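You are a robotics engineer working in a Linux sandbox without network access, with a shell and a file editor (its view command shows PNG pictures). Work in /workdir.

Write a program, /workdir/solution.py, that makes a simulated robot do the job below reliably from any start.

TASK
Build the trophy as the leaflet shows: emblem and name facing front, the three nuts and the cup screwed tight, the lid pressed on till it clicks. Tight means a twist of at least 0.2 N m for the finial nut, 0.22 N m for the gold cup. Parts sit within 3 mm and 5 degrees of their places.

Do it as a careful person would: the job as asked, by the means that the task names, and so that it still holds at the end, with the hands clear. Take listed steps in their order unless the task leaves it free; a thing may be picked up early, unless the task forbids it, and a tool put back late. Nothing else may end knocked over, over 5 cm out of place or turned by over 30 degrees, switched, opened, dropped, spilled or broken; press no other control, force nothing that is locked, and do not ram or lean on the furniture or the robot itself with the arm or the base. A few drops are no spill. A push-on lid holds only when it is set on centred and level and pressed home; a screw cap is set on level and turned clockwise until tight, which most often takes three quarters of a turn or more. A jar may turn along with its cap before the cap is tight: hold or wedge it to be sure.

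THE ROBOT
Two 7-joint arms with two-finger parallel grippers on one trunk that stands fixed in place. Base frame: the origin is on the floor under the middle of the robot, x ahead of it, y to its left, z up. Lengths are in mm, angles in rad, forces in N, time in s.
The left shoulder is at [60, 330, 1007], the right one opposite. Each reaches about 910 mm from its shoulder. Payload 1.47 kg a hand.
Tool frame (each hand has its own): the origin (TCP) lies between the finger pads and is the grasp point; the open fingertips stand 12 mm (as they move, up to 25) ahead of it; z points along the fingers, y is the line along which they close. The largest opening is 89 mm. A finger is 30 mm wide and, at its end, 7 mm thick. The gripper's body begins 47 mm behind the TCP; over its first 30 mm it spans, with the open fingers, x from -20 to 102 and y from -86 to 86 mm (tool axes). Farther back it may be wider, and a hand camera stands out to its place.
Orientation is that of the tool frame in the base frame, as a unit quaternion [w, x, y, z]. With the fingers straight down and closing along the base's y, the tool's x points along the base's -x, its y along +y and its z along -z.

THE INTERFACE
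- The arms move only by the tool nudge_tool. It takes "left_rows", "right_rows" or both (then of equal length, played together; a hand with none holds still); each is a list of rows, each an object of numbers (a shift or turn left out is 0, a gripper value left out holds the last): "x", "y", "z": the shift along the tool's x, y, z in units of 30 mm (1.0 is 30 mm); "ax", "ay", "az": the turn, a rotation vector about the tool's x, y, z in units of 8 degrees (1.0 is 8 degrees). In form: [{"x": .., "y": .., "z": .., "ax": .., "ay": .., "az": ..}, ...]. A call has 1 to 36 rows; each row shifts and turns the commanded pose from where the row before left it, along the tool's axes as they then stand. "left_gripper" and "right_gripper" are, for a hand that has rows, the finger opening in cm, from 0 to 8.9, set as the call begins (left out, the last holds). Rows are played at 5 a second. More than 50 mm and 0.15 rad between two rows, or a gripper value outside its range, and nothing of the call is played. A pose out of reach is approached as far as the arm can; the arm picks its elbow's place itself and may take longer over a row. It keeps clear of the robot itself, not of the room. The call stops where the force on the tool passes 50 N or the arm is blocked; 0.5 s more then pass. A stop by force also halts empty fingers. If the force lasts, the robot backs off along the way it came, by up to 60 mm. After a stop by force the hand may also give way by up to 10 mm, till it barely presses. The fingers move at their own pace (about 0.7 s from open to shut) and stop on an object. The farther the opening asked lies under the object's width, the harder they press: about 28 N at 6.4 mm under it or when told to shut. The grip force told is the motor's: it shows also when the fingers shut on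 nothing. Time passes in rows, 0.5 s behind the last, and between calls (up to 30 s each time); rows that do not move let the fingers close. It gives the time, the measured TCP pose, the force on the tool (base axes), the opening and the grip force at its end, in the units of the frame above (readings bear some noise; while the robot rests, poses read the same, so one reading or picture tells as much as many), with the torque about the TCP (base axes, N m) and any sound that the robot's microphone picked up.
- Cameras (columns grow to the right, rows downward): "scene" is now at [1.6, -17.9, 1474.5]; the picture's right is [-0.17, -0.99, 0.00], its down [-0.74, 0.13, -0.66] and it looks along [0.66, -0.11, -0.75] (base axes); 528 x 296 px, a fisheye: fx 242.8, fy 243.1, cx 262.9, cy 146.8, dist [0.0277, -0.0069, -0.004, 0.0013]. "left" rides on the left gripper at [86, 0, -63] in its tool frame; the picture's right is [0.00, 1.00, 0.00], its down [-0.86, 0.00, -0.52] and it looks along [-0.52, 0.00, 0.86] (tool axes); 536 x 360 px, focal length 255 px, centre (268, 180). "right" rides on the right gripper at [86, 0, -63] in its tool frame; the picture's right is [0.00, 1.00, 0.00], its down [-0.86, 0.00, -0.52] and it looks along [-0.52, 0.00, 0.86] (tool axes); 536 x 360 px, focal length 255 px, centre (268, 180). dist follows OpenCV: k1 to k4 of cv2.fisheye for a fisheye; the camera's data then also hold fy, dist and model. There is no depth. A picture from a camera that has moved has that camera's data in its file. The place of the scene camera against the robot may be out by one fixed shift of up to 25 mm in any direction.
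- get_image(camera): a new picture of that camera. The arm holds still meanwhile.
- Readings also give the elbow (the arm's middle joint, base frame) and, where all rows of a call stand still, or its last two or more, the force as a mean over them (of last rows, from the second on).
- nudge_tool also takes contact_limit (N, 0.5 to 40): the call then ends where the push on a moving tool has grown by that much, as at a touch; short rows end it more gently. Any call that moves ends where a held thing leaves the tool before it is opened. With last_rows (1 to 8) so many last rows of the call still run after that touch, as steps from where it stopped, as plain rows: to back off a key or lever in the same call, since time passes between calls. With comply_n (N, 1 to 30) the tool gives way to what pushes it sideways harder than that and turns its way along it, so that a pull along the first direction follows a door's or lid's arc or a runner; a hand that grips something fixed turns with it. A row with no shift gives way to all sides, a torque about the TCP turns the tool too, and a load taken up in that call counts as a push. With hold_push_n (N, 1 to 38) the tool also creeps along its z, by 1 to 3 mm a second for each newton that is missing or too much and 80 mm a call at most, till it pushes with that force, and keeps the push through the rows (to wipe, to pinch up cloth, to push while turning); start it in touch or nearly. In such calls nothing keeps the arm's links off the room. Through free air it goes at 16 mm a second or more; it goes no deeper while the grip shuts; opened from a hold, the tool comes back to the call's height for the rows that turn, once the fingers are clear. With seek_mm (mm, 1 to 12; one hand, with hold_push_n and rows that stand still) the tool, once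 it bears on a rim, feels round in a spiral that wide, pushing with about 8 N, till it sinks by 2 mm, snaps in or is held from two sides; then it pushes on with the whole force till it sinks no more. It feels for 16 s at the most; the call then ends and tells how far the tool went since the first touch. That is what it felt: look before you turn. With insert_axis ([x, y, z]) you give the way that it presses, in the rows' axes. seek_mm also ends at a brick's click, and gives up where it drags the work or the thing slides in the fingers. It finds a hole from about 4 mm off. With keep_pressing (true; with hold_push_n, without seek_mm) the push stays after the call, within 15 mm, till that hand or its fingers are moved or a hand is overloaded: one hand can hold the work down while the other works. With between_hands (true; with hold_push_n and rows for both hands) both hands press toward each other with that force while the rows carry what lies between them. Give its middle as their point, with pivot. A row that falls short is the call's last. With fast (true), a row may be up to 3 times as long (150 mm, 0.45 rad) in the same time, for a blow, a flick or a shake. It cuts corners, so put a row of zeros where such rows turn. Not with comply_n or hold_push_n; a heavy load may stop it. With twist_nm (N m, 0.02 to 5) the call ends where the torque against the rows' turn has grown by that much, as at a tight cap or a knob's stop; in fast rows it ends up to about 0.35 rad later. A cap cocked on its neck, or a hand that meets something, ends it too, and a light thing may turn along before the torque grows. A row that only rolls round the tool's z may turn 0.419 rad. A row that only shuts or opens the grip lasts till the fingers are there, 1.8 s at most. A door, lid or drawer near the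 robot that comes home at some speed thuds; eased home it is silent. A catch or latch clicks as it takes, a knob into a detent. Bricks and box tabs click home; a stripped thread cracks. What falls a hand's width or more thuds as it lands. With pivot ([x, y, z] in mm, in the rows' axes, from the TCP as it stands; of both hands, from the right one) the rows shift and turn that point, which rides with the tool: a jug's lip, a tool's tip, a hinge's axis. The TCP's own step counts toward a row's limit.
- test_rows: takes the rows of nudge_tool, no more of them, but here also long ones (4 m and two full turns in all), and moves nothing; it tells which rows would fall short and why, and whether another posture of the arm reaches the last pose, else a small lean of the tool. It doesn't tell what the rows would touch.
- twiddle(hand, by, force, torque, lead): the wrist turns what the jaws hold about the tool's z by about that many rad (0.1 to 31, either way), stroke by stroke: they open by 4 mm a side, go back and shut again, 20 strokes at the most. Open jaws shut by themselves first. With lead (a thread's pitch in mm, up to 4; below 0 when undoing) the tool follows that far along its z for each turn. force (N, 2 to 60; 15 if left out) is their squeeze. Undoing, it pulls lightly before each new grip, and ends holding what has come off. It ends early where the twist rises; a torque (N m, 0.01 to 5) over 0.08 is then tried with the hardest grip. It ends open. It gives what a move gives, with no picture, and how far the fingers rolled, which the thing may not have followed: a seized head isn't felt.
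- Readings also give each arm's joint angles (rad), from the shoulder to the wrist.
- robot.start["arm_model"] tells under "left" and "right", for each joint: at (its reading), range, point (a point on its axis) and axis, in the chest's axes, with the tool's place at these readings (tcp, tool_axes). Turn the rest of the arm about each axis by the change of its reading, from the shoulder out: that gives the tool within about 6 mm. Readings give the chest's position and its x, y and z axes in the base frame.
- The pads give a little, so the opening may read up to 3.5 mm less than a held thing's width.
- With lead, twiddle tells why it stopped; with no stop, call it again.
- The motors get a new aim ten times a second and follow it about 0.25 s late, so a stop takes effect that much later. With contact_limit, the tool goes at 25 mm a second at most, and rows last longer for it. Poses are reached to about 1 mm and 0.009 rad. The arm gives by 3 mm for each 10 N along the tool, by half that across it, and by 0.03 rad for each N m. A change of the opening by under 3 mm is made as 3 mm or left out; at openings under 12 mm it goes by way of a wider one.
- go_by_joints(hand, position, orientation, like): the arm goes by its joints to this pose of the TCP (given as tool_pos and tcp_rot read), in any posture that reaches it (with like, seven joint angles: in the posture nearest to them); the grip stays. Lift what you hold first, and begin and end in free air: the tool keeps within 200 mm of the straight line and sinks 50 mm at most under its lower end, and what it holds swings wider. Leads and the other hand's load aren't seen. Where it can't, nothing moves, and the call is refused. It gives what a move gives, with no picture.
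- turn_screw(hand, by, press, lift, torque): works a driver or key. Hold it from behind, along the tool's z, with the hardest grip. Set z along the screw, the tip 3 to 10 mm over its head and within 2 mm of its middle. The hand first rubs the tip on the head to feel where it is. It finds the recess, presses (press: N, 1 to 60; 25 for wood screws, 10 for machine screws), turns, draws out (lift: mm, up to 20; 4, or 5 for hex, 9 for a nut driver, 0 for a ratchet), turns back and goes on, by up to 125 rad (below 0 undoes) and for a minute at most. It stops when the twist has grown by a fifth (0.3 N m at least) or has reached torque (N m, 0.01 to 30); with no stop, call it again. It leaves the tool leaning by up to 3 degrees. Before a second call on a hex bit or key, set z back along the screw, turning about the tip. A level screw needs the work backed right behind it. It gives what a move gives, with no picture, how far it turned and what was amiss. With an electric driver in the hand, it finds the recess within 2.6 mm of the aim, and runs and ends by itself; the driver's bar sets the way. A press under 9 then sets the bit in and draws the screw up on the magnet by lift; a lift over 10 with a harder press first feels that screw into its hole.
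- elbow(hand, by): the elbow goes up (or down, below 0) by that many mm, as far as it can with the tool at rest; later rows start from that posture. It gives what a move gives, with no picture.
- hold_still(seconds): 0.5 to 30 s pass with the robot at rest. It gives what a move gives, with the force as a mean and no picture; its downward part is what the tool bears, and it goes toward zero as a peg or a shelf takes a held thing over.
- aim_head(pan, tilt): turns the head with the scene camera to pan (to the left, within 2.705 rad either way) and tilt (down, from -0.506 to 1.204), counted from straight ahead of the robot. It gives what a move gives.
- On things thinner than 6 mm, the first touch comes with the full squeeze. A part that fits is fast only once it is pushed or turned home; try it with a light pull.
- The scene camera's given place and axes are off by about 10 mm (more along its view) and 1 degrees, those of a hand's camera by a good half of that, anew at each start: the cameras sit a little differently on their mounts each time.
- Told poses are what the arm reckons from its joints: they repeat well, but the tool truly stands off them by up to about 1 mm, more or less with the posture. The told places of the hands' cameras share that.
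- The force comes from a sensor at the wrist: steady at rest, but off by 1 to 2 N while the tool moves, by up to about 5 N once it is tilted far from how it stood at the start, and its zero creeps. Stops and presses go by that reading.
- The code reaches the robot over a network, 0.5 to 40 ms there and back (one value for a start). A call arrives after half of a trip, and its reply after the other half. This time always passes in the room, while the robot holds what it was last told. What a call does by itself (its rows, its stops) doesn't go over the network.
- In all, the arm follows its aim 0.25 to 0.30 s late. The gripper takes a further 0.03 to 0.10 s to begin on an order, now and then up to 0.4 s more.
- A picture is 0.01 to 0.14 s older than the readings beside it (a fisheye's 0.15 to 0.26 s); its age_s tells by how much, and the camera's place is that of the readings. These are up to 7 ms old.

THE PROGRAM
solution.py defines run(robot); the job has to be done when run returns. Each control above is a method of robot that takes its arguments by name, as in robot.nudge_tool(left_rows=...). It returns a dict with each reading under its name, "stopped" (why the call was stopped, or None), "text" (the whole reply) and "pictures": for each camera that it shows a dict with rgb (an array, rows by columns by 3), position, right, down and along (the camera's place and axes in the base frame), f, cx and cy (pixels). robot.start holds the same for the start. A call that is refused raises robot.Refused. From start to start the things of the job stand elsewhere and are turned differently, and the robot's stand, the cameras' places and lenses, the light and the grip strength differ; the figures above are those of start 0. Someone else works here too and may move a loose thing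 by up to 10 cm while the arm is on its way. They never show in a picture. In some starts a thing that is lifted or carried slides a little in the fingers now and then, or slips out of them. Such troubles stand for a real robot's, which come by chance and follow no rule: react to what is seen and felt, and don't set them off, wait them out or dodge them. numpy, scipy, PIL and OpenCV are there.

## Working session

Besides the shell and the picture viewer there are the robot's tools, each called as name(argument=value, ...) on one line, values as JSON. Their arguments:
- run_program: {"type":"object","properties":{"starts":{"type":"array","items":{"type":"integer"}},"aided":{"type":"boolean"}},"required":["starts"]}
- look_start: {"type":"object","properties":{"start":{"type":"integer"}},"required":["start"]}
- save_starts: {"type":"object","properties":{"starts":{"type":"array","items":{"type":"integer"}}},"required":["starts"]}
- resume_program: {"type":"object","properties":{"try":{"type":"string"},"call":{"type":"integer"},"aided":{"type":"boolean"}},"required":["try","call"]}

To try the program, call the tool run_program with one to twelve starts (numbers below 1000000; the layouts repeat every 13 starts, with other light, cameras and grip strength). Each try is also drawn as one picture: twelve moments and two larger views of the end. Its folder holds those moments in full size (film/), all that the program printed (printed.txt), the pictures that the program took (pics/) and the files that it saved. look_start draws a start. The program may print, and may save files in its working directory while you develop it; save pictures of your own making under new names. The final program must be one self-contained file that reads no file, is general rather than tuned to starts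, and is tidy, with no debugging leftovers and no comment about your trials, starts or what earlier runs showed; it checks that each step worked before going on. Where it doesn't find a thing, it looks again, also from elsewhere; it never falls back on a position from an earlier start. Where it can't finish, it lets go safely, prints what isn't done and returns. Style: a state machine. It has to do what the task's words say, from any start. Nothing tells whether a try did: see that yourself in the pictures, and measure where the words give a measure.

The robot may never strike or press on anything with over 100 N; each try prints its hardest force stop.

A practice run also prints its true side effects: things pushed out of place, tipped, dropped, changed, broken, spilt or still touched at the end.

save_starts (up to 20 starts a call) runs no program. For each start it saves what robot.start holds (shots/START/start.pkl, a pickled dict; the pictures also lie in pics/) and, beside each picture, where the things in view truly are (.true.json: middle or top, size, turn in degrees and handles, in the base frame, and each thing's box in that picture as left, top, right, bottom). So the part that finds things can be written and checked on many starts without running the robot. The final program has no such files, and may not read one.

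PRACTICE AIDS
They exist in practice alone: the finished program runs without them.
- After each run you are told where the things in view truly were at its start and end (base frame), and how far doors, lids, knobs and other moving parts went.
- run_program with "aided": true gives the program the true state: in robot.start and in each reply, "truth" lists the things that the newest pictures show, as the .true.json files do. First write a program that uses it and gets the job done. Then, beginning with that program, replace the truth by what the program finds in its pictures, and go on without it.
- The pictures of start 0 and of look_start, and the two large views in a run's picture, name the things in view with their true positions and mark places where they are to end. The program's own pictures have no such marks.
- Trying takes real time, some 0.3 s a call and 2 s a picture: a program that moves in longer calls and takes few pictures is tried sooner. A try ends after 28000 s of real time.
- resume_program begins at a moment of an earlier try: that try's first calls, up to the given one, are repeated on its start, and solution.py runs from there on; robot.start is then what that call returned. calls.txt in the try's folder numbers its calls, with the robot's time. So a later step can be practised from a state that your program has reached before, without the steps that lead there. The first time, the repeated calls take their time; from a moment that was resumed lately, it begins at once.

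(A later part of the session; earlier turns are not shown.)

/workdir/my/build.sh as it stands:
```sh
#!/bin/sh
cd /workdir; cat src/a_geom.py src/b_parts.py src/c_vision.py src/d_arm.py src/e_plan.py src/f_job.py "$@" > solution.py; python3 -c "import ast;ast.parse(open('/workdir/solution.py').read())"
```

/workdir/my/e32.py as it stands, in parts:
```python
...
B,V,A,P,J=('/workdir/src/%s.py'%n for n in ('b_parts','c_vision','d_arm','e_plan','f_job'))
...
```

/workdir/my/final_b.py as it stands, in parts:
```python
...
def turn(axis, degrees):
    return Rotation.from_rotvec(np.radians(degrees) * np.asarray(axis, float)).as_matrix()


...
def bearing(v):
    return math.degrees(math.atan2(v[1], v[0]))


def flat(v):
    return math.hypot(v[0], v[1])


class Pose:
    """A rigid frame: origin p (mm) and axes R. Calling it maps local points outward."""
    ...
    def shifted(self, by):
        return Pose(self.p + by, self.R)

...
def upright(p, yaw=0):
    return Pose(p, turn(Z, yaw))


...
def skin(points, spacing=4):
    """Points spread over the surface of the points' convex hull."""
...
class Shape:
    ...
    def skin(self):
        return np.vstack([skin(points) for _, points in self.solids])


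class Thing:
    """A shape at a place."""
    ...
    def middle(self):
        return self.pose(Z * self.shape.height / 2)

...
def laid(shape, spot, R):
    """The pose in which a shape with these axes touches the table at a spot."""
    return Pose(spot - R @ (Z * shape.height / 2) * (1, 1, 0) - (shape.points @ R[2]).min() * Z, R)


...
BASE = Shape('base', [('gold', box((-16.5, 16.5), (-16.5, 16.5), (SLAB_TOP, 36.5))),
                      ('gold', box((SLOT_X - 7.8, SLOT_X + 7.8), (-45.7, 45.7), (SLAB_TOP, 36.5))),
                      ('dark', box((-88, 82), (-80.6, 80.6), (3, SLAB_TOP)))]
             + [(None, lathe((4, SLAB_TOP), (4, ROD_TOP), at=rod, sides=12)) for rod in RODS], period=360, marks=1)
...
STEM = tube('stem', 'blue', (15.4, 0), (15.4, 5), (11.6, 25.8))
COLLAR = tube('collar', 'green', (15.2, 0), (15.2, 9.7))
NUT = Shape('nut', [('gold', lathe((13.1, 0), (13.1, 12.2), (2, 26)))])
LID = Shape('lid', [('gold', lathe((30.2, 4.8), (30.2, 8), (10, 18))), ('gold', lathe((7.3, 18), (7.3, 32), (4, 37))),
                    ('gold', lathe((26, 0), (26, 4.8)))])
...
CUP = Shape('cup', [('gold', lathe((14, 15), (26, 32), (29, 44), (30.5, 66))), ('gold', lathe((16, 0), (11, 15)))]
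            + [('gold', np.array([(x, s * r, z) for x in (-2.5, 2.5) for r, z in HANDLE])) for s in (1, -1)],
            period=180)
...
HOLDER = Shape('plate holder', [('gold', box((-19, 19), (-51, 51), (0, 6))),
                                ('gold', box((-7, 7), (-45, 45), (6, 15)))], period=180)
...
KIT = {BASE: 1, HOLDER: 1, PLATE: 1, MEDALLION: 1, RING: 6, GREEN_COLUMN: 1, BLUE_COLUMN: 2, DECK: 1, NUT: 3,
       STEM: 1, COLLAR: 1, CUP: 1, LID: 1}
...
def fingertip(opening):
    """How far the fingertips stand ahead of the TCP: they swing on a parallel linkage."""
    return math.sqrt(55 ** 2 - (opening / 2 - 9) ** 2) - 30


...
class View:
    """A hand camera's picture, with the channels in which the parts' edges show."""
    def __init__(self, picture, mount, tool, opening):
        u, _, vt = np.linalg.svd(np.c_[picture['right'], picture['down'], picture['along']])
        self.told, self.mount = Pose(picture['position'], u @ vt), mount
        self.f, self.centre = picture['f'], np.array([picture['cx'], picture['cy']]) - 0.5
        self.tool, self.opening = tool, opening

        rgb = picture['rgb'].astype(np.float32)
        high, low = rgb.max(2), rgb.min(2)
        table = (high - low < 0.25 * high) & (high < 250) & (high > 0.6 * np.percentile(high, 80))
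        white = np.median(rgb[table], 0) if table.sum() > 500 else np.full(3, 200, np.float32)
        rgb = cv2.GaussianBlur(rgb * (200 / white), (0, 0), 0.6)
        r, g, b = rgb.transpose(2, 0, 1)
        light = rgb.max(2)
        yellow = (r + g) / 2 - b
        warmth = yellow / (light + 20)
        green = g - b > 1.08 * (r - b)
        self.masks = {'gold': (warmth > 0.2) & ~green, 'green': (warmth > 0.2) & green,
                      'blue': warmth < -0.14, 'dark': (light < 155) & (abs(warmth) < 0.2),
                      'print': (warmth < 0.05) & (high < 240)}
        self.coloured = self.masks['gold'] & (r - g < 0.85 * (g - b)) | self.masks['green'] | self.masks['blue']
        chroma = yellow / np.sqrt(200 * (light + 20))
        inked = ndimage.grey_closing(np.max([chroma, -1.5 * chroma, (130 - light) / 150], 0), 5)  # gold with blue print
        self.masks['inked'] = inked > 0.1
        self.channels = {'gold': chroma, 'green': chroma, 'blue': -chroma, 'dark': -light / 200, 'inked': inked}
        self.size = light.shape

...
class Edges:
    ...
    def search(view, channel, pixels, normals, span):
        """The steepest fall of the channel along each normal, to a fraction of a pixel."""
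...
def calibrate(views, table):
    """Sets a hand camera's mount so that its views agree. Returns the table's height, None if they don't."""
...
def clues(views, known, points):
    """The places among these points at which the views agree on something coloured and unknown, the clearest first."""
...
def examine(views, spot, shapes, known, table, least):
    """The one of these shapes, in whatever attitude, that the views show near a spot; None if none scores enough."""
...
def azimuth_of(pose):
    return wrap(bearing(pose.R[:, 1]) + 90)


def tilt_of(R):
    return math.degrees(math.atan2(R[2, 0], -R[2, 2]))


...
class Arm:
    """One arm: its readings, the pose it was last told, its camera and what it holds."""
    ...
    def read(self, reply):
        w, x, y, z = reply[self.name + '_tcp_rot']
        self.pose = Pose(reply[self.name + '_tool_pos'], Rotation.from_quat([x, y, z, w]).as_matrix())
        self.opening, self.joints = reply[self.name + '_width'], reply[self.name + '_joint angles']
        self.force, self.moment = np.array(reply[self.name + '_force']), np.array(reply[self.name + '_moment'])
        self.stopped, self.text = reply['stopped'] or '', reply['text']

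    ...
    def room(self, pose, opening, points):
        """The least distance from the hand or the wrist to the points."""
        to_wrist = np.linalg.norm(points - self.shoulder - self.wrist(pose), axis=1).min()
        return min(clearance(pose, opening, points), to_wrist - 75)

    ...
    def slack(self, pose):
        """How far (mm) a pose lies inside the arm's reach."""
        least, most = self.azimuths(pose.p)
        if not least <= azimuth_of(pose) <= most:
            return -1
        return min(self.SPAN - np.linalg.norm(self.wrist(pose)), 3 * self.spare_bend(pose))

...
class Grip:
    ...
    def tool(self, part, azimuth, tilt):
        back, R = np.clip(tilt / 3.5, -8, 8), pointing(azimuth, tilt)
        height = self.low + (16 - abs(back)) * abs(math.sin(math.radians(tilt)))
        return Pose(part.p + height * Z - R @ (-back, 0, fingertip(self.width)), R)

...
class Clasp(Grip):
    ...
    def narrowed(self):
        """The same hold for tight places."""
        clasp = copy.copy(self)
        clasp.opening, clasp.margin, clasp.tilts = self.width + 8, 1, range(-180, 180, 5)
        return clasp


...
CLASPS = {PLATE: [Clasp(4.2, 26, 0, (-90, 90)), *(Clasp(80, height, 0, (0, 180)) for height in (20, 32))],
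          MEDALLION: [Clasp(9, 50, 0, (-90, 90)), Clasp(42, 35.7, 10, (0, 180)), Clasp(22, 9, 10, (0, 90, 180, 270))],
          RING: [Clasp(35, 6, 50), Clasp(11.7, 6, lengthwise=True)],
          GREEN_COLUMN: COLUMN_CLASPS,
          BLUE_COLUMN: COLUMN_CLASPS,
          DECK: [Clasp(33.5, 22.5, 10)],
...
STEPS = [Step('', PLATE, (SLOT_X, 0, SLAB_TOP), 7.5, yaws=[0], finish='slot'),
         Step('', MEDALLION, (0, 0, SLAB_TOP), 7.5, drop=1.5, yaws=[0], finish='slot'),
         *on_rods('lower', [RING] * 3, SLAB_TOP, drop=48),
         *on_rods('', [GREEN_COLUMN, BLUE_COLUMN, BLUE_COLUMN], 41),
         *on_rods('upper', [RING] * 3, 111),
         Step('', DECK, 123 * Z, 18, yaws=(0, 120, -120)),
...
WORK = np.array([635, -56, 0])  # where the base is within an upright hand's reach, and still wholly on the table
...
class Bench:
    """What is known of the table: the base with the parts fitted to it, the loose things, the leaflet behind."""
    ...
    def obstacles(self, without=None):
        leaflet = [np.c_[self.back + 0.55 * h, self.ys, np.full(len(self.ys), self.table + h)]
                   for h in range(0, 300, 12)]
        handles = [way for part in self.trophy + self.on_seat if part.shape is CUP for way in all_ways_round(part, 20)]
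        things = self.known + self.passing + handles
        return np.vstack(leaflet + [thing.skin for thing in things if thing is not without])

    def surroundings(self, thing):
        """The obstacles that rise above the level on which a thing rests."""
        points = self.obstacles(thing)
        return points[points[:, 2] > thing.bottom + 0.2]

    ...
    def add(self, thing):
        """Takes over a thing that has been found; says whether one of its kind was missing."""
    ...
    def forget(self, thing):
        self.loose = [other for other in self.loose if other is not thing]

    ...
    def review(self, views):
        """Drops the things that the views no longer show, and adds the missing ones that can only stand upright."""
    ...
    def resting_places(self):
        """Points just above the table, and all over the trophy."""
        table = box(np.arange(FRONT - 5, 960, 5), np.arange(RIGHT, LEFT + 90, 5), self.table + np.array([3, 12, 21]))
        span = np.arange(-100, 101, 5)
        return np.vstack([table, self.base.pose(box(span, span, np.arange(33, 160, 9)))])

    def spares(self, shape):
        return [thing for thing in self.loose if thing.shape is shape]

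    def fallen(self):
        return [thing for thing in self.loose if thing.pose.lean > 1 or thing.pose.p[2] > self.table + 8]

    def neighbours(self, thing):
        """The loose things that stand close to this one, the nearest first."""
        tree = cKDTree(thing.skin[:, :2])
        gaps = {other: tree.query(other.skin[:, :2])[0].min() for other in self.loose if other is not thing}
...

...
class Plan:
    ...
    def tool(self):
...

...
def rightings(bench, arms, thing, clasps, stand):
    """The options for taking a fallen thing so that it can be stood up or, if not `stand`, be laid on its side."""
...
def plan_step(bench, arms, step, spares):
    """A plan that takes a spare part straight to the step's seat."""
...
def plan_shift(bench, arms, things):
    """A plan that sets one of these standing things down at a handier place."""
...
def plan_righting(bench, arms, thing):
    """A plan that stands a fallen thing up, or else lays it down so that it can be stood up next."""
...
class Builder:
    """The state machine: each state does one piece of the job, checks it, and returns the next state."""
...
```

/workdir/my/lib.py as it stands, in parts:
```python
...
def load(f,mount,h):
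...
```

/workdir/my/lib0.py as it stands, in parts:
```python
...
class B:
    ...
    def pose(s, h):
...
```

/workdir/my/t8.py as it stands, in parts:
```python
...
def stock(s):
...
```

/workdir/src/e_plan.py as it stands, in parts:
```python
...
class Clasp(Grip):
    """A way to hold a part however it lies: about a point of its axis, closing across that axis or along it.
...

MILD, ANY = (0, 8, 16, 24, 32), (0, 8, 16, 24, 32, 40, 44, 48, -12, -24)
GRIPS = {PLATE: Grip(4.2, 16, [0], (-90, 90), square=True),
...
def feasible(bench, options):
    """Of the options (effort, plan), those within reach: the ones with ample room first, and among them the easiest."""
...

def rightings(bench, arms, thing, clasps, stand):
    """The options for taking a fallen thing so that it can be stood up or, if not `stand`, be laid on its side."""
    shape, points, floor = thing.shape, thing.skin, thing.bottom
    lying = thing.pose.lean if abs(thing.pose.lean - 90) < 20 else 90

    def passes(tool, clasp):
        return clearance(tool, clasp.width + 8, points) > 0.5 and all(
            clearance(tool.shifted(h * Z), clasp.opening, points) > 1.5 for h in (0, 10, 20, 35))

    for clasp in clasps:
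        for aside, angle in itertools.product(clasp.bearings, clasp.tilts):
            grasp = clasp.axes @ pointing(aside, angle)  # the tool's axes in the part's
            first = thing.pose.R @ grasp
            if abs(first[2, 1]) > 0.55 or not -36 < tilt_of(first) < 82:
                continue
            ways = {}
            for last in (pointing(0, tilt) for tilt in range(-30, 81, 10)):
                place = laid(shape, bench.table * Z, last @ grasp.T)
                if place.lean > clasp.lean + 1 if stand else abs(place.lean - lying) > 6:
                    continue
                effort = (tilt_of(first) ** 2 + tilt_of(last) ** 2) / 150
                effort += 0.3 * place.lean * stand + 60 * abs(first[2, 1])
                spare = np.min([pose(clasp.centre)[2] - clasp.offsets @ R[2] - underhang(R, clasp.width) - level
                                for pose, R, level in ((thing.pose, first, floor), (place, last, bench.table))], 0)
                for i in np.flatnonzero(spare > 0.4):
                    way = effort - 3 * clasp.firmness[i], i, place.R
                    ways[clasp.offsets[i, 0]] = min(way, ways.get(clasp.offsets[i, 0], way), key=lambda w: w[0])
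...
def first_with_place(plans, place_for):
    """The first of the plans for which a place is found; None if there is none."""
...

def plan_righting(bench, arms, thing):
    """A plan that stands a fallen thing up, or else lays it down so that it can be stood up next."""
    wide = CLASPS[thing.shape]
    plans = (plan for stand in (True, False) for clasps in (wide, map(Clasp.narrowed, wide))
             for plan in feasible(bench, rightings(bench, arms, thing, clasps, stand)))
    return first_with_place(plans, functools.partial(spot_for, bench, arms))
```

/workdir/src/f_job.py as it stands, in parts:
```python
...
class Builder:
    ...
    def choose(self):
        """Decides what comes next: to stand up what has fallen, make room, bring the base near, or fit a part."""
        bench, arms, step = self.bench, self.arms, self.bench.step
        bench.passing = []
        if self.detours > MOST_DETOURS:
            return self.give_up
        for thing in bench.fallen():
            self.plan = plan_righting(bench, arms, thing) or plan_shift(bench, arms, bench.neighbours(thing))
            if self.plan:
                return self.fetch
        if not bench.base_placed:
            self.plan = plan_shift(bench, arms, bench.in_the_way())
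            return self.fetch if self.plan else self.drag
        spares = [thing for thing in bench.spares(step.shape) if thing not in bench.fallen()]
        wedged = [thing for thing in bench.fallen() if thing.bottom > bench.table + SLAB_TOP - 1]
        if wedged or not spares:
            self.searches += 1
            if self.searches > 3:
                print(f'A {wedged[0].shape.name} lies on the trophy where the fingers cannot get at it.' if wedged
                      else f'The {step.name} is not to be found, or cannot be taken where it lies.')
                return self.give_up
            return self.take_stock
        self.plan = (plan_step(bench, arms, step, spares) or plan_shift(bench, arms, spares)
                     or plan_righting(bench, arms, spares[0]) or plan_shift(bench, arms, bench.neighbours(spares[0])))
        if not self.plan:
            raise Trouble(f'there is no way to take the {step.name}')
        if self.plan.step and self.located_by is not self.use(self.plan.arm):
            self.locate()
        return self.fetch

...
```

```bash
cd /workdir/my; cat > pv.py <<'E'
from lib import *
CAM=Pose((86,0,-63),np.c_[[0,1,0],[-0.8572,0,-0.515],[-0.515,0,0.8572]])
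def pview(f,mount,opening=89):
    p=json.load(open(f.replace('.png','.json'))); p['rgb']=cv2.imread(f)[...,::-1].copy()
    u,_,vt=np.linalg.svd(np.c_[p['right'],p['down'],p['along']]); tool=Pose(p['position'],u@vt)@CAM.inverse
    v=View(p,mount,tool,opening); v.rgb=p['rgb']; return v
def pviews(run,a,b,mounts):
    return [pview(f,mounts[f[:-4].split('_')[-1]]) for f in sorted(glob.glob(f'/workdir/runs/{run}/pics/*.png')) if a<=int(f.split('/')[-1][:3])<=b and 'scene' not in f]
E
cat > t40.py <<'E'
from pv import *
run='044_start128'
arms=Arm(Fake,'left'),Arm(Fake,'right'); M={a.name:a.mount for a in arms}
vs=pviews(run,5,33,M); b=Bench()
for a in arms: print(calibrate([v for v in vs if v.mount is a.mount],740))
b.review(vs); print([(t.shape.name,t.middle.round()) for t in b.known])
b.base.pose=upright((631.5,-51,740),1); b.fitted=STEPS[:14]; b.loose=[t for t in b.loose if t.shape in (STEM,COLLAR,CUP,LID,HOLDER)]
vs=pviews(run,472,479,M)
sp=clues(pviews(run,561,585,M),b.known,b.resting_places()); print(sp)
t=examine(vs,sp[0],[NUT],b.known,740,0.55); print(t.middle,t.pose.lean,bearing(t.pose.R[:,2]),t.bottom)
b.add(t)
pickle.dump(([(x.shape.name,x.pose.p,x.pose.R) for x in b.loose],b.back),open('s128.pkl','wb'))
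for stand in True,False:
  for cl in CLASPS[NUT],[c.narrowed() for c in CLASPS[NUT]]:
    o=list(rightings(b,arms,t,cl,stand)); ob=b.surroundings(t)
    g=sorted([(round(min(p.arm.room(p.tool.shifted(h*Z),p.grip.opening,ob) for h in (0,28,55)),1),round(p.arm.room(p.tool,p.grip.opening,ob),1),round(p.arm.slack(p.tool)),round(azimuth_of(p.tool)),round(tilt_of(p.tool.R)),round(p.tool.R[2,1],2)) for e,p in o if p.arm is arms[1]],reverse=True)
    print(stand,len(o),g[:6])
E
python3 t40.py
```

```text
740
740
[('base', array([746., -26., 810.])), ('deck', array([ 739., -240.,  774.])), ('ring', array([622., 119., 746.])), ('ring', array([622., 184., 746.])), ('ring', array([592., 297., 746.])), ('nut', array([ 621., -122.,  753.])), ('collar', array([ 608., -414.,  745.])), ('nut', array([607., -53., 753.])), ('nut', array([ 603., -262.,  753.])), ('ring', array([652., 270., 746.])), ('stem', array([ 582., -331.,  753.])), ('ring', array([698., 125., 746.])), ('green column', array([741., 280., 775.])), ('lid', array([ 717., -385.,  758.])), ('cup', array([ 893., -347.,  773.])), ('ring', array([583.,  13., 746.])), ('medallion', array([750., 343., 768.])), ('blue column', array([754., 139., 775.])), ('blue column', array([737., 204., 775.])), ('plate holder', array([656., 363., 748.])), ('name plate', array([656., 363., 763.]))]
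[array([ 624.12004899, -149.8423978 ,  754.30370521]), array([819.88888889, 389.07407407, 754.        ])]
[ 625.44742334 -145.45878688  749.77415429] 129.25130021036335 66.81221393552177 740.0
True 24 [(np.float64(-26.4), np.float64(-26.4), 39, 57, -10, np.float64(-0.2)), (np.float64(-29.7), np.float64(-29.7), 82, 67, -9, np.float64(-0.0)), (np.float64(-33.2), np.float64(-33.2), 54, 67, -19, np.float64(-0.0)), (np.float64(-33.3), np.float64(-33.3), 7, 57, -20, np.float64(-0.2)), (np.float64(-39.0), np.float64(-38.7), -126, -113, 79, np.float64(-0.0)), (np.float64(-39.2), np.float64(-39.2), 18, 67, -29, np.float64(-0.0))]
True 36 [(np.float64(-26.4), np.float64(-26.4), 39, 57, -10, np.float64(-0.2)), (np.float64(-29.7), np.float64(-29.7), 82, 67, -9, np.float64(-0.0)), (np.float64(-31.7), np.float64(-31.7), 65, 67, -14, np.float64(-0.0)), (np.float64(-33.2), np.float64(-33.2), 54, 67, -19, np.float64(-0.0)), (np.float64(-33.3), np.float64(-33.3), 7, 57, -20, np.float64(-0.2)), (np.float64(-35.8), np.float64(-35.8), 36, 67, -24, np.float64(-0.0))]
False 184 [(np.float64(0.8), np.float64(0.8), 13, 34, 31, np.float64(-0.55)), (np.float64(0.4), np.float64(0.6), 58, 34, 21, np.float64(-0.55)), (np.float64(-2.0), np.float64(-1.0), 95, 34, 11, np.float64(-0.55)), (np.float64(-2.2), np.float64(-2.2), -57, 99, 31, np.float64(0.55)), (np.float64(-3.1), np.float64(-3.1), 47, 47, 27, np.float64(-0.39)), (np.float64(-3.1), np.float64(-3.1), 6, 47, 37, np.float64(-0.39))]
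False 214 [(np.float64(-3.8), np.float64(-3.8), -20, 57, 45, np.float64(-0.2)), (np.float64(-4.4), np.float64(-4.4), -3, 57, 40, np.float64(-0.2)), (np.float64(-4.7), np.float64(-4.7), -27, 67, 46, np.float64(-0.0)), (np.float64(-8.3), np.float64(-8.3), -34, 76, 45, np.float64(0.2)), (np.float64(-9.9), np.float64(-9.9), 13, 57, 35, np.float64(-0.2)), (np.float64(-11.9), np.float64(-11.9), -15, 67, 41, np.float64(-0.0))]
```

```bash
cd /workdir/my; nproc; cat t8.py | head -30; cat > t41.py <<'E'
"""parts that come to rest on the table close to the trophy: is there a plan?"""
from lib import *
from t8 import stock
from multiprocessing import Pool
import trimesh_free
E
sed -n 40,70p fake.py; ls
```

```text
2
from lib import *
import os
def stock(s):
    f=f'/workdir/my/stock{s}.pkl'
    if not os.path.exists(f):
        VV=[]
        for h in ('left','right'):
            m=Mount(); V=[load(f'/workdir/runs/010_start{s}/{h[0]}{i:02d}.pkl',m,h) for i in range(6)]; calibrate(V,740); VV+=V
        pickle.dump([(t.shape.name,t.pose.p,t.pose.R) for t in survey(VV,LAID_OUT,740)],open(f,'wb'))
    return [Thing({k.name:k for k in LAID_OUT}[k],Pose(p,R)) for k,p,R in pickle.load(open(f,'rb'))]
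    def cal(v,t): b.arm.mount.known=True; return t
    lib.calibrate=cal; lib.survey=lambda *a:stock(n); lib.coverage=lambda *a:1; lib.clues=lambda *a:[]; lib.examine=lambda v,spot,*a:Thing(b.bench.passing[0].shape,upright(b.bench.passing[0].pose.p,b.bench.passing[0].pose.yaw))
    state=b.ready
    try:
        while state:
            r.state=state.__name__
            if r.state=='fetch' and not b.plan.step: out.append('*%s t%d'%(b.plan.thing.shape.name,tilt_of(b.plan.tool.R)))
            state=state()
    except Exception as e:
        import traceback; out.append('FAIL at %s [%d] %r'%(r.state,len(b.bench.fitted),e)+('' if isinstance(e,Trouble) else traceback.format_exc()[-500:]))
    return '%d calls %d rows %d cpu %.0f %s %s'%(n,r.n,r.rows,time.process_time()-t0,'; '.join(out),sorted(r.warn) or '')
if __name__=='__main__':
    from multiprocessing import Pool
    for x in Pool(2).imap(one,[int(a) for a in sys.argv[1:]] or [0,1,2,3,4,5,6,8,9,11]): print(x,flush=True)
build.sh
c.sh
c_old.py
cal0.pkl
calib0.py
cals.pkl
cp.py
cr.py
cup.py
dev.py
dims.pkl
dims.py
dims2.py
dims3.py
dims4.py
drop.py
drops.py
e30.py
e31.py
e32.py
e40.py
e41.py
e42.py
e43.py
e44.py
ed.py
fake.py
final_a.py
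final_b.py
fing.py
fing2.py
geo.py
h1.py
half.py
lib.py
lib0.py
meas.py
nut.py
pl.py
probe.py
pv.py
q.py
s128.pkl
scenes.png
seg.py
show.py
sq.py
src_v1
src_v2
src_v3
src_v4
stock0.pkl
stock1.pkl
stock11.pkl
stock2.pkl
stock3.pkl
stock4.pkl
stock5.pkl
stock6.pkl
stock8.pkl
stock9.pkl
sum.sh
t1.py
t10.py
t11.py
t12.py
t13.py
t14.py
t15.py
t16.py
t17.py
t18.py
t19.py
t2.py
t20.out
t20.py
t3.py
t30.py
t31.py
t32.py
t4.py
t40.py
t41.py
t5.py
t6.py
t7.py
t8.py
t9.py
tr.py
v.png
v2.png
vs.py
vt.py
x.py
x1.py
x10.py
x2.py
x3.py
x4.py
x5.py
x6.py
x7.py
x8.py
x9.py
y.py
y2.py
z.py
```

```bash
cd /workdir/my; cat > t41.py <<'E'
"""parts that come to rest on the table close to the trophy: is there a plan?"""
from lib import *
from t8 import stock
from multiprocessing import Pool
LAY=[0,1,2,3,4,5,6,8,9,11]
def scene(k,lean,seed,gapmax=30):
    rng=np.random.default_rng(seed*100+k); b=Bench(); arms=Arm(Fake,'left'),Arm(Fake,'right')
    for t in stock(LAY[seed%10]): b.add(t)
    b.base.pose=upright((634,-54,740)); b.fitted=STEPS[:k]; b.drags=4
    for s in STEPS[:k+1]: b.forget(min(b.spares(s.shape),key=lambda t:flat(t.pose.p-WORK)))
    b.loose=[t for t in b.loose if flat(t.pose.p-WORK)>138]
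    sh=STEPS[k].shape; tree=cKDTree(b.obstacles()[:,:2]); bt=cKDTree(b.base.skin[:,:2])
    for _ in range(5000):
        xy=rng.uniform(-160,160,2)
        if xy[0]<-70 or (abs(xy)<81).all(): continue
        if xy[1]*(1 if k<11 else -1)<-60 and rng.random()<0.8: continue
        R=turn(Z,rng.uniform(-180,180))@turn(Y,lean)
        t=Thing(sh,laid(sh,b.base.pose((*xy,0)),R))
        if tree.query(t.skin[:,:2])[0].min()>1 and bt.query(t.skin[:,:2])[0].min()<gapmax*rng.random()+1.5: break
    b.loose.append(t); return b,arms,t,xy
def plan(b,arms,t):
    if t in b.fallen(): return plan_righting(b,arms,t) or plan_shift(b,arms,b.neighbours(t))
    return plan_step(b,arms,b.step,[t]) or plan_shift(b,arms,[t]) or plan_righting(b,arms,t) or plan_shift(b,arms,b.neighbours(t))
def one(a):
    b,arms,t,xy=scene(*a); t0=time.process_time(); p=plan(b,arms,t)
    return p is not None,time.process_time()-t0,(a[2],*map(int,xy),int(bearing(t.pose.R[:,2]) if a[1]%180 else t.pose.yaw))
CASES=[(0,90),(1,90),(1,0),(4,0),(9,0),(9,90),(7,0),(7,90),(13,0),(13,90),(13,129),(15,0),(15,100),(15,180),(16,0),(16,90),(17,0),(17,75),(18,0),(18,135)]
if __name__=='__main__':
  with Pool(2) as P:
    for k,m in CASES:
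        r=P.map(one,[(k,m,s) for s in range(20)])
        print(STEPS[k].shape.name,k,m,sum(x[0] for x in r),'/',len(r),'t %.0f'%max([x[1] for x in r]+[0]),[x[2] for x in r if not x[0]][:7],flush=True)
E
time python3 t41.py
```

```text
name plate 0 90 18 / 20 t 3 [(7, 104, 15, 161), (14, 143, 10, 135)]
medallion 1 90 15 / 20 t 3 [(0, 112, 29, -86), (2, 117, 3, 116), (9, 113, 27, -118), (13, 89, 102, 145), (15, 117, 13, 168)]
medallion 1 0 18 / 20 t 2 [(0, 112, 29, -86), (5, 116, 10, 62)]
ring 4 0 16 / 20 t 7 [(3, 111, 55, -15), (4, 110, 25, -175), (12, 107, 24, 32), (13, 112, 7, -60)]
ring 9 0 16 / 20 t 10 [(4, 104, -23, -112), (8, 109, 7, 45), (10, 104, 34, 22), (12, 103, 61, -114)]
ring 9 90 15 / 20 t 10 [(4, 94, 22, -14), (7, -22, 94, 66), (10, 104, 34, 22), (11, 102, -24, -115), (12, 103, 61, -114)]
blue column 7 0 20 / 20 t 1 []
blue column 7 90 18 / 20 t 11 [(4, 106, 42, 63), (9, -46, 99, 6)]
nut 13 0 15 / 20 t 31 [(2, 96, -60, -43), (4, 101, -67, 30), (16, 99, 16, 155), (17, 115, 32, 39), (18, 103, 11, -61)]
nut 13 90 12 / 20 t 7 [(2, 112, -43, 128), (4, 101, -67, 30), (9, 16, -101, 14), (13, -10, 97, -13), (15, -42, -101, -135), (16, 99, 16, 155), (17, 115, 32, 39)]
nut 13 129 11 / 20 t 6 [(2, 112, -43, 128), (3, 65, -98, 154), (6, 37, 101, -17), (9, 16, -101, 14), (10, 34, -96, 118), (13, -10, 97, -13), (16, 99, 16, 155)]
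stem 15 0 12 / 20 t 15 [(0, 118, 21, -57), (2, 101, -43, -152), (3, 102, 41, 9), (9, 99, 2, 75), (10, 109, 39, -104), (13, 107, 51, -103), (15, 101, -35, 87)]
stem 15 100 12 / 20 t 5 [(0, 118, 21, -57), (2, 101, -43, -152), (8, 107, -18, -26), (10, 109, 39, -104), (13, 107, 51, -103), (15, 101, -35, 87), (16, 105, -6, -8)]
stem 15 180 12 / 20 t 4 [(0, 118, 21, 122), (2, 101, -43, 27), (3, 102, 41, -170), (9, 99, 2, -104), (10, 109, 39, 75), (13, 107, 51, 76), (15, 101, -35, -92)]
collar 16 0 16 / 20 t 25 [(2, 98, -38, -32), (9, 121, 44, 68), (13, 119, 14, 111), (14, 115, -45, -136)]
Still running in the background as job /tmp/bash_jobs.1000/a74944e29afe (pid 4640).
```

```bash
cd /workdir; cat /tmp/bash_jobs.1000/a74944e29afe/stdout | tail -5; kill -- -$(cat /tmp/bash_jobs.1000/a74944e29afe/pid); python3 - <<'E'
import glob,re
seen=set()
for f in sorted(glob.glob('runs/*/log.txt')):
    L=open(f).read().split('\n'); lost=None
    for l in L:
        if l.startswith('== lose'): lost=l
        elif lost and 'examine' in l and '-> None' not in l:
            m=re.search(r'-> ([a-z ]+) \[ *([-\d.]+) +([-\d.]+) +([-\d.]+) *\] lean (\d+)',l)
            if m:
                key=(f.split('_')[1].split('/')[0],m[1],round(float(m[2])/10),round(float(m[3])/10))
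                if key not in seen: seen.add(key); print(f.split('/')[1],lost[8:13],m[1],round(float(m[2])-635),round(float(m[3])+55),round(float(m[4])-740),m[5],end=' | ')
            lost=None
E
```

```text
stem 15 0 12 / 20 t 15 [(0, 118, 21, -57), (2, 101, -43, -152), (3, 102, 41, 9), (9, 99, 2, 75), (10, 109, 39, -104), (13, 107, 51, -103), (15, 101, -35, 87)]
stem 15 100 12 / 20 t 5 [(0, 118, 21, -57), (2, 101, -43, -152), (8, 107, -18, -26), (10, 109, 39, -104), (13, 107, 51, -103), (15, 101, -35, 87), (16, 105, -6, -8)]
stem 15 180 12 / 20 t 4 [(0, 118, 21, 122), (2, 101, -43, 27), (3, 102, 41, -170), (9, 99, 2, -104), (10, 109, 39, 75), (13, 107, 51, 76), (15, 101, -35, -92)]
collar 16 0 16 / 20 t 25 [(2, 98, -38, -32), (9, 121, 44, 68), (13, 119, 14, 111), (14, 115, -45, -136)]
collar 16 90 12 / 20 t 9 [(1, 117, -9, -64), (2, 98, -38, -32), (3, 100, 5, 159), (7, 15, -98, 166), (9, 121, 44, 68), (13, 119, 14, 111), (14, 92, 59, -20)]
029_start14 [9]   ring -9 279 6 0 | 029_start18 [2]   ring -11 149 6 0 | 029_start18 [11]  deck 148 -171 34 0 | 029_start23 [0]   nut 12 -315 10 134 | 029_start23 [0]   nut 13 -327 14 87 | 029_start34 [18]  lid 49 -353 18 0 | 030_start39 [0]   nut -35 -272 13 171 | 030_start46 [7]   blue column 134 211 14 90 | 030_start48 [0]   nut -36 -242 14 86 | 030_start48 [3]   ring 6 204 7 3 | 030_start48 [12]  nut -40 -393 11 123 | 030_start48 [18]  lid 28 -341 16 132 | 030_start51 [7]   blue column 72 111 14 90 | 030_start51 [12]  nut 51 -140 13 0 | 039_start110 [1]   medallion 3 12 65 0 | 
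```

```bash
cd /workdir; cp -r src my/src_v5; python3 - <<'E'
def sub(path, a, b):
    s=open(path).read()
    assert s.count(a)==1,(path,a,s.count(a))
    open(path,'w').write(s.replace(a,b))
P='src/e_plan.py'
sub(P,'''MILD, ANY = (0,''','''class Pinch(Clasp):
    """A way to hold a thing askew, by whatever stands out most on two opposite sides as it lies.

    `stagger` is how far these two places lie off the line along which the fingers close.
    """

    def __init__(self, thing, azimuth):
        axes = thing.pose.R.T @ turn(Z, azimuth)
        points = thing.shape.skin @ axes
        a, b = (points[abs(points[:, 1] - end) < 0.7].mean(0) for end in (points[:, 1].min(), points[:, 1].max()))
        super().__init__(b[1] - a[1], 0, bearings=(0, 180))
        self.centre, self.axes, self.stagger = axes @ (a + b) / 2, axes, flat((b - a)[::2]) / 2
        aside, _, back = self.offsets.T
        on_pads = np.minimum(15 - abs(aside), fingertip(self.width) - back) > self.stagger
        self.offsets, self.firmness = self.offsets[on_pads], self.firmness[on_pads]


MILD, ANY = (0,''')
sub(P,'''def rightings(bench, arms, thing, clasps, stand):
    """The options for taking a fallen thing so that it can be stood up or, if not `stand`, be laid on its side."""
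    shape, points, floor = thing.shape, thing.skin, thing.bottom
    lying = thing.pose.lean if abs(thing.pose.lean - 90) < 20 else 90
''','''def rightings(bench, arms, thing, clasps, lean):
    """The options for taking a fallen thing so that it can be set down with this lean; with none, it is to stand."""
    shape, points, floor, stand = thing.shape, thing.skin, thing.bottom, lean < 1
''')
sub(P,"abs(place.lean - lying) > 6","abs(place.lean - lean) > 6")
s=open(P).read(); i=s.index('def plan_righting(')
s=s[:i]+'''def plan_clasping(bench, arms, thing, clasps, leans):
    plans = (plan for lean in leans for variants in (clasps, map(Clasp.narrowed, clasps))
             for plan in feasible(bench, rightings(bench, arms, thing, variants, lean)))
    return first_with_place(plans, functools.partial(spot_for, bench, arms))


def plan_righting(bench, arms, thing):
    """A plan that stands a fallen thing up, or else lays it down so that it can be stood up next."""
    lean = thing.pose.lean
    return plan_clasping(bench, arms, thing, CLASPS[thing.shape], (0, lean if abs(lean - 90) < 20 else 90))


def plan_freeing(bench, arms, thing):
    """A plan that makes room round a thing: its neighbours go, or else the thing itself, just as it lies."""
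    pinches = [Pinch(thing, azimuth) for azimuth in range(0, 180, 10)
               if np.ptp(thing.skin @ turn(Z, azimuth) @ Y) < 78]
    firm = [pinch for pinch in pinches if pinch.stagger < 0.27 * pinch.width]
    return (plan_shift(bench, arms, bench.neighbours(thing))
            or plan_clasping(bench, arms, thing, firm, [thing.pose.lean]))
'''
open(P,'w').write(s)
J='src/f_job.py'
sub(J,"or plan_shift(bench, arms, bench.neighbours(thing))","or plan_freeing(bench, arms, thing)")
sub(J,"or plan_shift(bench, arms, bench.neighbours(spares[0])))","or plan_freeing(bench, arms, spares[0]))")
E
cd my; python3 - <<'E'
s=open('t41.py').read()
s=s.replace("plan_shift(b,arms,b.neighbours(t))","plan_freeing(b,arms,t)")
s=s.replace("if xy[0]<-70 or","if xy[0]<-70 or abs(xy[1])<75 or")
s=s.replace("return p is not None,","return p is not None,p is not None and isinstance(p.grip,Pinch),")
s=s.replace("sum(x[0] for x in r),'/',len(r),'t %.0f'%max([x[1] for x in r]+[0]),[x[2] for x in r if not x[0]][:7]","sum(x[0] for x in r),'/',len(r),'pinch',sum(x[1] for x in r),'t %.0f'%max([x[2] for x in r]+[0]),[x[3] for x in r if not x[0]][:7]")
open('t41.py','w').write(s)
E
time python3 t41.py
```

```text
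name plate 0 90 20 / 20 pinch 0 t 3 []
medallion 1 90 20 / 20 pinch 1 t 4 []
medallion 1 0 20 / 20 pinch 0 t 0 []
ring 4 0 20 / 20 pinch 0 t 10 []
ring 9 0 20 / 20 pinch 0 t 7 []
ring 9 90 20 / 20 pinch 0 t 5 []
blue column 7 0 20 / 20 pinch 0 t 1 []
blue column 7 90 20 / 20 pinch 1 t 14 []
nut 13 0 20 / 20 pinch 0 t 28 []
nut 13 90 20 / 20 pinch 5 t 14 []
nut 13 129 20 / 20 pinch 7 t 26 []
stem 15 0 20 / 20 pinch 0 t 15 []
stem 15 100 20 / 20 pinch 2 t 12 []
stem 15 180 20 / 20 pinch 0 t 4 []
collar 16 0 20 / 20 pinch 0 t 25 []
collar 16 90 18 / 20 pinch 0 t 21 [(3, 24, -90, -106), (7, 15, -98, 166)]
cup 17 0 20 / 20 pinch 0 t 2 []
Still running in the background as job /tmp/bash_jobs.1000/8d96ab7f34f7 (pid 4685).
```

```bash
cd /workdir/my; sleep 100; cat /tmp/bash_jobs.1000/8d96ab7f34f7/stdout | tail -3; cat >> t40.py <<'E'
E
python3 - <<'E'
s=open('/workdir/my/t40.py').read()
i=s.index('pickle.dump(')
s=s[:i]+'''p=plan_righting(b,arms,t) or plan_freeing(b,arms,t); print(type(p.grip),p.grip.width,p.grip.stagger,azimuth_of(p.tool),tilt_of(p.tool.R),p.place.p,p.hold(p.grip.centre))
pickle.dump(([(x.shape.name,x.pose.p,x.pose.R) for x in b.loose if x is not t],b.back,[(a.mount.pose.p,a.mount.pose.R) for a in arms]),open('s128.pkl','wb'))
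'''
open('/workdir/my/t40.py','w').write(s)
E
python3 t40.py
cat > x128.py <<'E'

def _ready(self):
    loose, back, mounts = pickle.load(open('/workdir/my/s128.pkl', 'rb')); b = self.bench
    for a, m in zip(self.arms, mounts): a.mount.pose, a.mount.known = Pose(*m), True
    b.base = Thing(BASE, upright((631.5, -51, 740), 1)); b.fitted = STEPS[:14]; b.back = back
    b.loose = [Thing({k.name: k for k in KIT}[n], Pose(p, R)) for n, p, R in loose]
    return self.take_stock
Builder.ready = _ready
E
./build.sh my/dev.py my/x128.py
```

```text
cup 17 0 20 / 20 pinch 0 t 2 []
cup 17 75 15 / 20 pinch 0 t 16 [(2, -1, -142, 41), (4, 1, -143, 60), (9, 83, -135, 69), (10, 0, -128, 90), (13, 14, -137, 129)]
lid 18 0 20 / 20 pinch 0 t 13 []
740
740
[('base', array([746., -26., 810.])), ('deck', array([ 739., -240.,  774.])), ('ring', array([622., 119., 746.])), ('ring', array([622., 184., 746.])), ('ring', array([592., 297., 746.])), ('nut', array([ 621., -122.,  753.])), ('collar', array([ 608., -414.,  745.])), ('nut', array([607., -53., 753.])), ('nut', array([ 603., -262.,  753.])), ('ring', array([652., 270., 746.])), ('stem', array([ 582., -331.,  753.])), ('ring', array([698., 125., 746.])), ('green column', array([741., 280., 775.])), ('lid', array([ 717., -385.,  758.])), ('cup', array([ 893., -347.,  773.])), ('ring', array([583.,  13., 746.])), ('medallion', array([750., 343., 768.])), ('blue column', array([754., 139., 775.])), ('blue column', array([737., 204., 775.])), ('plate holder', array([656., 363., 748.])), ('name plate', array([656., 363., 763.]))]
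[array([ 624.12004899, -149.8423978 ,  754.30370521]), array([819.88888889, 389.07407407, 754.        ])]
[ 625.44742334 -145.45878688  749.77415429] 129.25130021036335 66.81221393552177 740.0
<class 'lib.Pinch'> 27.66190871142858 2.3696877148147433 90.0 70.0 [ 596.97847348 -234.65622014  757.77311345] [-6.00000000e+00 -3.55271368e-14  2.17874245e+01]
```

resume_program(try="044_start128", call=582, aided=true)

```text
start 128: the program ran to its end; ended at 1790 s after 251 calls; force stops 0; side effects: none; picture: runs/045_start128/film.png
truly, at the start (base frame, mm): gold ring middle [622.0, 119.0, 746.0], turned -75.0 degrees; gold ring middle [584.0, 13.0, 746.0], turned -80.0 degrees; blue column middle [755.0, 140.0, 775.0], turned -73.0 degrees; gold ring middle [623.0, 184.0, 746.0], turned -99.0 degrees; gold ring middle [699.0, 126.0, 746.0], turned -101.0 degrees; blue column middle [737.0, 204.0, 775.0], turned -103.0 degrees; gold ring middle [592.0, 297.0, 746.0], turned -87.0 degrees; gold ring middle [652.0, 270.0, 746.0], turned -81.0 degrees; green column middle [741.0, 280.0, 775.0], turned -94.0 degrees; emblem medallion middle [750.0, 343.0, 768.0], turned -76.0 degrees; name plate middle [655.0, 363.0, 763.0], turned -99.0 degrees; trophy deck middle [739.0, -240.0, 774.0], turned -88.0 degrees; cup stem middle [582.0, -331.0, 753.0], turned -90.0 degrees; green collar middle [608.0, -414.0, 745.0], turned -74.0 degrees; finial nut middle [607.0, -53.0, 753.0], turned -119.0 degrees; finial nut middle [621.0, -122.0, 753.0], turned -74.0 degrees
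truly, at the end (base frame, mm): blue column middle [600.0, -1.0, 816.0], turned -57.0 degrees; gold ring middle [600.0, -1.0, 775.0], turned 11.0 degrees; blue column middle [603.0, -102.0, 816.0], turned -101.0 degrees; name plate middle [557.0, -53.0, 786.0], turned -88.0 degrees; trophy deck middle [631.0, -50.0, 897.0], turned -88.0 degrees; cup stem middle [631.0, -50.0, 900.0], turned -52.0 degrees; finial nut middle [600.0, -1.0, 886.0], turned 6.0 degrees; finial nut middle [603.0, -102.0, 886.0], turned -117.0 degrees; gold cup middle [631.0, -50.0, 956.0], turned -171.0 degrees; cup lid middle [631.0, -50.0, 1001.0], turned -68.0 degrees; plate holder middle [656.0, 363.0, 747.0], turned -100.0 degrees; leaflet middle [910.0, 345.0, 873.0], turned -85.0 degrees
Fitted: left nut
Fitted: stem
Fitted: collar
Fitted: cup
Fitted: lid
The trophy is built.
```

```bash
cd /workdir; tail -2 /tmp/bash_jobs.1000/8d96ab7f34f7/stdout; awk '/== choose/{c++} c>=1&&c<=3' runs/045_start128/log.txt | grep -v picture | cut -c1-210 | head -70
```

```text
lid 18 0 20 / 20 pinch 0 t 13 []
lid 18 135 20 / 20 pinch 0 t 21 []
== choose [14]  real 1464
== fetch [14] right nut [ 625.3 -146.6  749.8] lean 128 top>69 yaw -111 | w 27.2 az 90 tilt 70 -> [ 597. -235.] az 128 tilt -30 lean 128 hold [-6.   0.  21.8] 
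35 nu r rows=9 > [616.2, -140.3, 1118.9] F [0.2, -0.5, 0.1] Mz 0.04 w 88.8 t 1297.8 
36 go r posit=[590.0, -520.0, 1120.0] > [590.6, -519.1, 1119.6] F [-0.3, -0.1, 0.0] Mz 0.03 w 88.8 t 1300.8 
37 nu r rows=18 gripp=4.32 > [621.9, -171.2, 822.7] F [0.0, 0.2, 0.2] Mz 0.0 w 43.5 t 1305.7 
    shows nut 1.00/70 at [ 625.6 -145.8  749.8] yaw -113.8 lean 128.2 moved [-0.2  1.   0. ] [([625.0, -146.0, 750.0], 140.0, 130)]
39 nu r rows=2 > [620.5, -170.1, 807.7] F [0.3, 0.0, 0.1] Mz 0.05 w 43.5 t 1306.7 
40 nu r rows=9 conta=5 > [621.3, -169.4, 767.6] F [-0.1, -0.2, 0.1] Mz -0.01 w 43.5 t 1309.0 
41 nu r rows=1 gripp=1.92 > [621.3, -169.5, 767.5] F [-0.1, -0.1, 0.0] Mz 0.0 w 26.4 t 1309.9 
42 nu r rows=3 > [620.9, -169.7, 807.1] F [0.1, -0.1, -0.6] Mz 0.02 w 26.4 t 1311.0 
== set_down [14]  
43 nu r rows=20 > [590.7, -224.9, 825.5] F [0.0, -0.5, 0.1] Mz 0.05 w 26.4 t 1315.8 
44 nu r rows=3 > [590.9, -224.3, 795.2] F [0.1, -0.1, 0.2] Mz 0.03 w 26.4 t 1316.9 
45 nu r rows=12 conta=4 > [591.1, -224.7, 770.8] F [0.2, -0.3, 0.0] Mz 0.03 w 26.1 t 1319.6 TOUCH11
46 nu r rows=1 gripp=4.32 > [590.2, -224.0, 770.9] F [0.3, -0.4, 0.1] Mz 0.03 w 43.2 t 1320.5 
47 nu r rows=4 > [590.5, -224.3, 826.6] F [0.0, -0.4, 0.4] Mz 0.04 w 43.2 t 1321.8 
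48 nu r rows=2 > [590.7, -224.2, 855.5] F [-0.1, -0.6, 0.2] Mz 0.05 w 43.2 t 1322.8 
49 nu r rows=5 gripp=8.9 > [599.0, -229.6, 850.6] F [-0.3, 0.0, 0.2] Mz 0.02 w 88.8 t 1324.3 
51 nu r rows=17 gripp=8.9 > [604.9, -240.8, 851.2] F [-0.1, 0.0, 0.1] Mz 0.02 w 88.8 t 1328.3 
53 nu r rows=1 > [605.1, -241.0, 851.3] F [-0.1, -0.2, 0.0] Mz 0.03 w 88.8 t 1329.2 
54 nu r rows=16 gripp=8.9 > [602.6, -253.0, 850.9] F [-0.2, -0.4, 0.1] Mz 0.03 w 88.8 t 1332.9 
    examine [ 606. -240.  750.] ['nut'] -> nut [ 605.8 -241.5  750.2] lean 132 top>-51 yaw 129 [('finial nut', [606.0, -241.0, 750.0], -158.0, 130)]
== choose [14]  real 1509
== fetch [14] right nut [ 605.8 -241.5  750.2] lean 132 top>-51 yaw 129 | w 25.7 az -51 tilt -22 -> [ 665. -263.] az 80 tilt 70 lean 40 hold [-6.  -0.  19.9] 
56 nu r rows=10 gripp=4.17 > [611.3, -248.6, 826.1] F [-0.2, 0.3, -0.2] Mz 0.03 w 42.0 t 1336.8 
    shows nut 0.92/76 at [ 606.9 -242.9  750.2] yaw 129.7 lean 132.2 moved [ 1.  -1.4  0. ] [([606.0, -241.0, 750.0], -158.0, 130)]
58 nu r rows=2 > [612.6, -249.9, 810.6] F [-0.1, 0.0, 0.2] Mz 0.03 w 42.0 t 1337.8 
59 nu r rows=9 conta=5 > [612.5, -250.0, 770.8] F [0.1, -0.3, -0.1] Mz 0.02 w 42.0 t 1340.1 
60 nu r rows=1 gripp=1.77 > [612.5, -250.0, 770.7] F [0.1, -0.1, 0.1] Mz 0.02 w 25.5 t 1341.8 
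61 nu r rows=3 > [612.2, -250.0, 809.8] F [-0.1, 0.0, -0.7] Mz 0.03 w 25.5 t 1342.9 
== set_down [14]  
62 nu r rows=26 > [662.5, -275.2, 822.4] F [0.0, 0.2, -0.4] Mz 0.0 w 25.5 t 1348.7 
63 nu r rows=3 > [662.3, -276.2, 791.9] F [0.1, 0.0, -0.3] Mz 0.03 w 25.5 t 1349.8 
64 nu r rows=12 conta=4 > [662.3, -275.5, 767.4] F [0.2, 0.1, 0.3] Mz 0.02 w 25.5 t 1352.5 TOUCH11
65 nu r rows=1 gripp=4.17 > [662.3, -275.5, 767.3] F [0.2, -0.2, 0.0] Mz 0.04 w 42.0 t 1353.5 
66 nu r rows=4 > [662.1, -275.7, 822.3] F [-0.1, -0.1, -0.3] Mz -0.02 w 42.0 t 1354.8 
67 nu r rows=2 > [662.2, -276.2, 848.3] F [0.1, 0.0, -0.2] Mz 0.02 w 42.0 t 1355.7 
68 nu r rows=11 gripp=8.9 > [658.8, -244.8, 859.8] F [0.0, -0.5, -0.4] Mz 0.03 w 88.8 t 1358.5 
70 nu r rows=16 gripp=8.9 > [665.1, -255.8, 859.9] F [-0.3, 0.1, 0.1] Mz 0.03 w 88.8 t 1362.3 
72 nu r rows=16 gripp=8.9 > [661.9, -267.0, 858.1] F [0.1, -0.2, 0.0] Mz 0.03 w 88.8 t 1366.1 
    examine [ 666. -255.  759.] ['nut'] -> nut [ 660. -271.  753.] lean 0 top>0 yaw 0 [('finial nut', [660.0, -271.0, 753.0], -2.0, 0)]
== choose [14]  real 1536
74 nu r rows=1 > [661.2, -268.0, 879.5] F [0.0, -0.3, -0.1] Mz 0.04 w 88.8 t 1367.4 
75 nu r rows=19 gripp=8.9 > [632.0, -50.5, 990.6] F [0.0, -0.3, -0.2] Mz 0.04 w 88.8 t 1371.8 
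    locate deck 0.77/217 at [631.9 -50.6 897. ] yaw 1.0 lean 0.0 moved [0.4 0.4 0. ] [([631.0, -50.0, 897.0], -89.0, 0)]
== fetch [14] right nut [ 660. -271.  753.] lean 0 top>0 yaw 0 | w 25.7 az 150 tilt 0 -> left nut 
77 nu r rows=19 gripp=4.37 > [660.0, -270.1, 822.6] F [-0.1, -0.3, 0.1] Mz 0.03 w 43.5 t 1376.3 
    shows nut 0.99/68 at [ 659.7 -270.8  753. ] yaw 0.0 lean 0.0 moved [-0.3  0.1  0. ] [([660.0, -271.0, 753.0], -2.0, 0)]
79 nu r rows=1 > [659.8, -270.9, 807.5] F [-0.3, -0.1, -0.1] Mz 0.03 w 43.5 t 1377.2 
80 nu r rows=8 conta=5 > [659.0, -271.4, 767.7] F [-0.1, -0.3, 0.2] Mz 0.04 w 43.5 t 1379.4 
81 nu r rows=1 gripp=1.77 > [659.6, -270.5, 768.1] F [0.0, -0.4, 0.3] Mz 0.04 w 25.5 t 1380.8 
82 nu r rows=3 > [660.0, -270.5, 807.7] F [-0.2, -0.1, -0.5] Mz 0.03 w 25.5 t 1381.9 
== offer [14]  
83 nu r rows=21 > [601.5, -1.4, 923.1] F [-0.2, -0.2, 0.0] Mz 0.04 w 25.5 t 1387.1 
84 nu r rows=1 > [601.1, -1.5, 915.9] F [-0.2, -0.4, -0.4] Mz 0.04 w 25.5 t 1387.8 
== start_thread [14]  
85 nu r rows=17 conta=4 > [601.3, -1.6, 908.7] F [-0.1, 0.0, 0.2] Mz 0.02 w 25.5 t 1390.6 TOUCH11
86 nu r rows=1 > [601.3, -1.6, 908.7] F [-0.6, -0.6, 2.0] Mz 0.01 w 25.5 t 1391.3 
87 nu r rows=12 > [600.9, -1.4, 907.7] F [-3.3, -1.6, 4.1] Mz 0.06 w 25.5 t 1394.3 
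88 nu r rows=1 > [600.9, -1.4, 907.7] F [-0.1, 1.2, -8.6] Mz 0.03 w 25.5 t 1395.0 
89 nu r rows=1 > [600.9, -1.4, 907.7] F [-4.7, -0.7, -3.2] Mz 0.02 w 25.5 t 1395.7 
== wind [14]  
90 nu r rows=15 gripp=3.37 > [601.5, -1.5, 907.2] F [-0.4, -0.3, -0.4] Mz 0.03 w 33.3 t 1400.8 
91 nu r rows=15 twist=0.13 gripp=0.57 > [600.7, -1.0, 906.5] F [-3.3, -0.6, 0.7] Mz 0.06 w 25.5 t 1405.5 
92 nu r rows=15 gripp=3.37 > [601.2, -1.7, 906.0] F [0.1, -0.3, -0.1] Mz 0.04 w 33.6 t 1409.5 
93 nu r rows=15 twist=0.13 gripp=0.57 > [601.0, -1.1, 905.3] F [-3.6, -0.5, 0.0] Mz 0.05 w 26.1 t 1413.6 
94 nu r rows=15 gripp=3.37 > [601.6, -2.2, 905.2] F [-0.2, -0.3, 0.2] Mz 0.04 w 33.9 t 1417.3 
95 nu r rows=15 twist=0.13 gripp=0.57 > [600.6, -1.7, 904.5] F [-4.7, -3.2, 2.9] Mz 0.06 w 25.5 t 1421.0 
96 nu r rows=15 gripp=3.37 > [601.9, -1.8, 904.0] F [0.0, -0.3, 0.1] Mz 0.04 w 34.5 t 1425.4 
97 nu r rows=15 twist=0.13 gripp=0.57 > [600.7, -1.4, 903.2] F [-3.8, -0.7, 0.1] Mz 0.07 w 25.5 t 1429.5 
```

```bash
cd /workdir; my/build.sh; cp solution.py my/final_c.py; awk 'length>120{print FILENAME": "FNR}' solution.py; cat > my/ends.py <<'E'
import sys,glob,cv2,numpy as np
ims=[]
for d in sorted(glob.glob(f'/workdir/runs/{sys.argv[1]}_start*')):
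    fs=sorted([f for f in glob.glob(d+'/pics/*.png') if 'scene' not in f],key=lambda f:int(f.split('/')[-1].split('_')[0]))
    a=cv2.imread(fs[-1]); b=cv2.imread(fs[-2])
    im=np.hstack([cv2.resize(a[:300,68:468],(300,225)),cv2.resize(b[:,88:448],(225,225))]); cv2.putText(im,d.split('start')[-1],(3,16),0,0.6,(0,0,255),2); ims.append(im)
while len(ims)%3: ims.append(ims[0]*0)
cv2.imwrite('/workdir/my/v.png',np.vstack([np.hstack(ims[i:i+3]) for i in range(0,len(ims),3)]))
E
python3 my/ends.py 044
```

```text
(no output)
```

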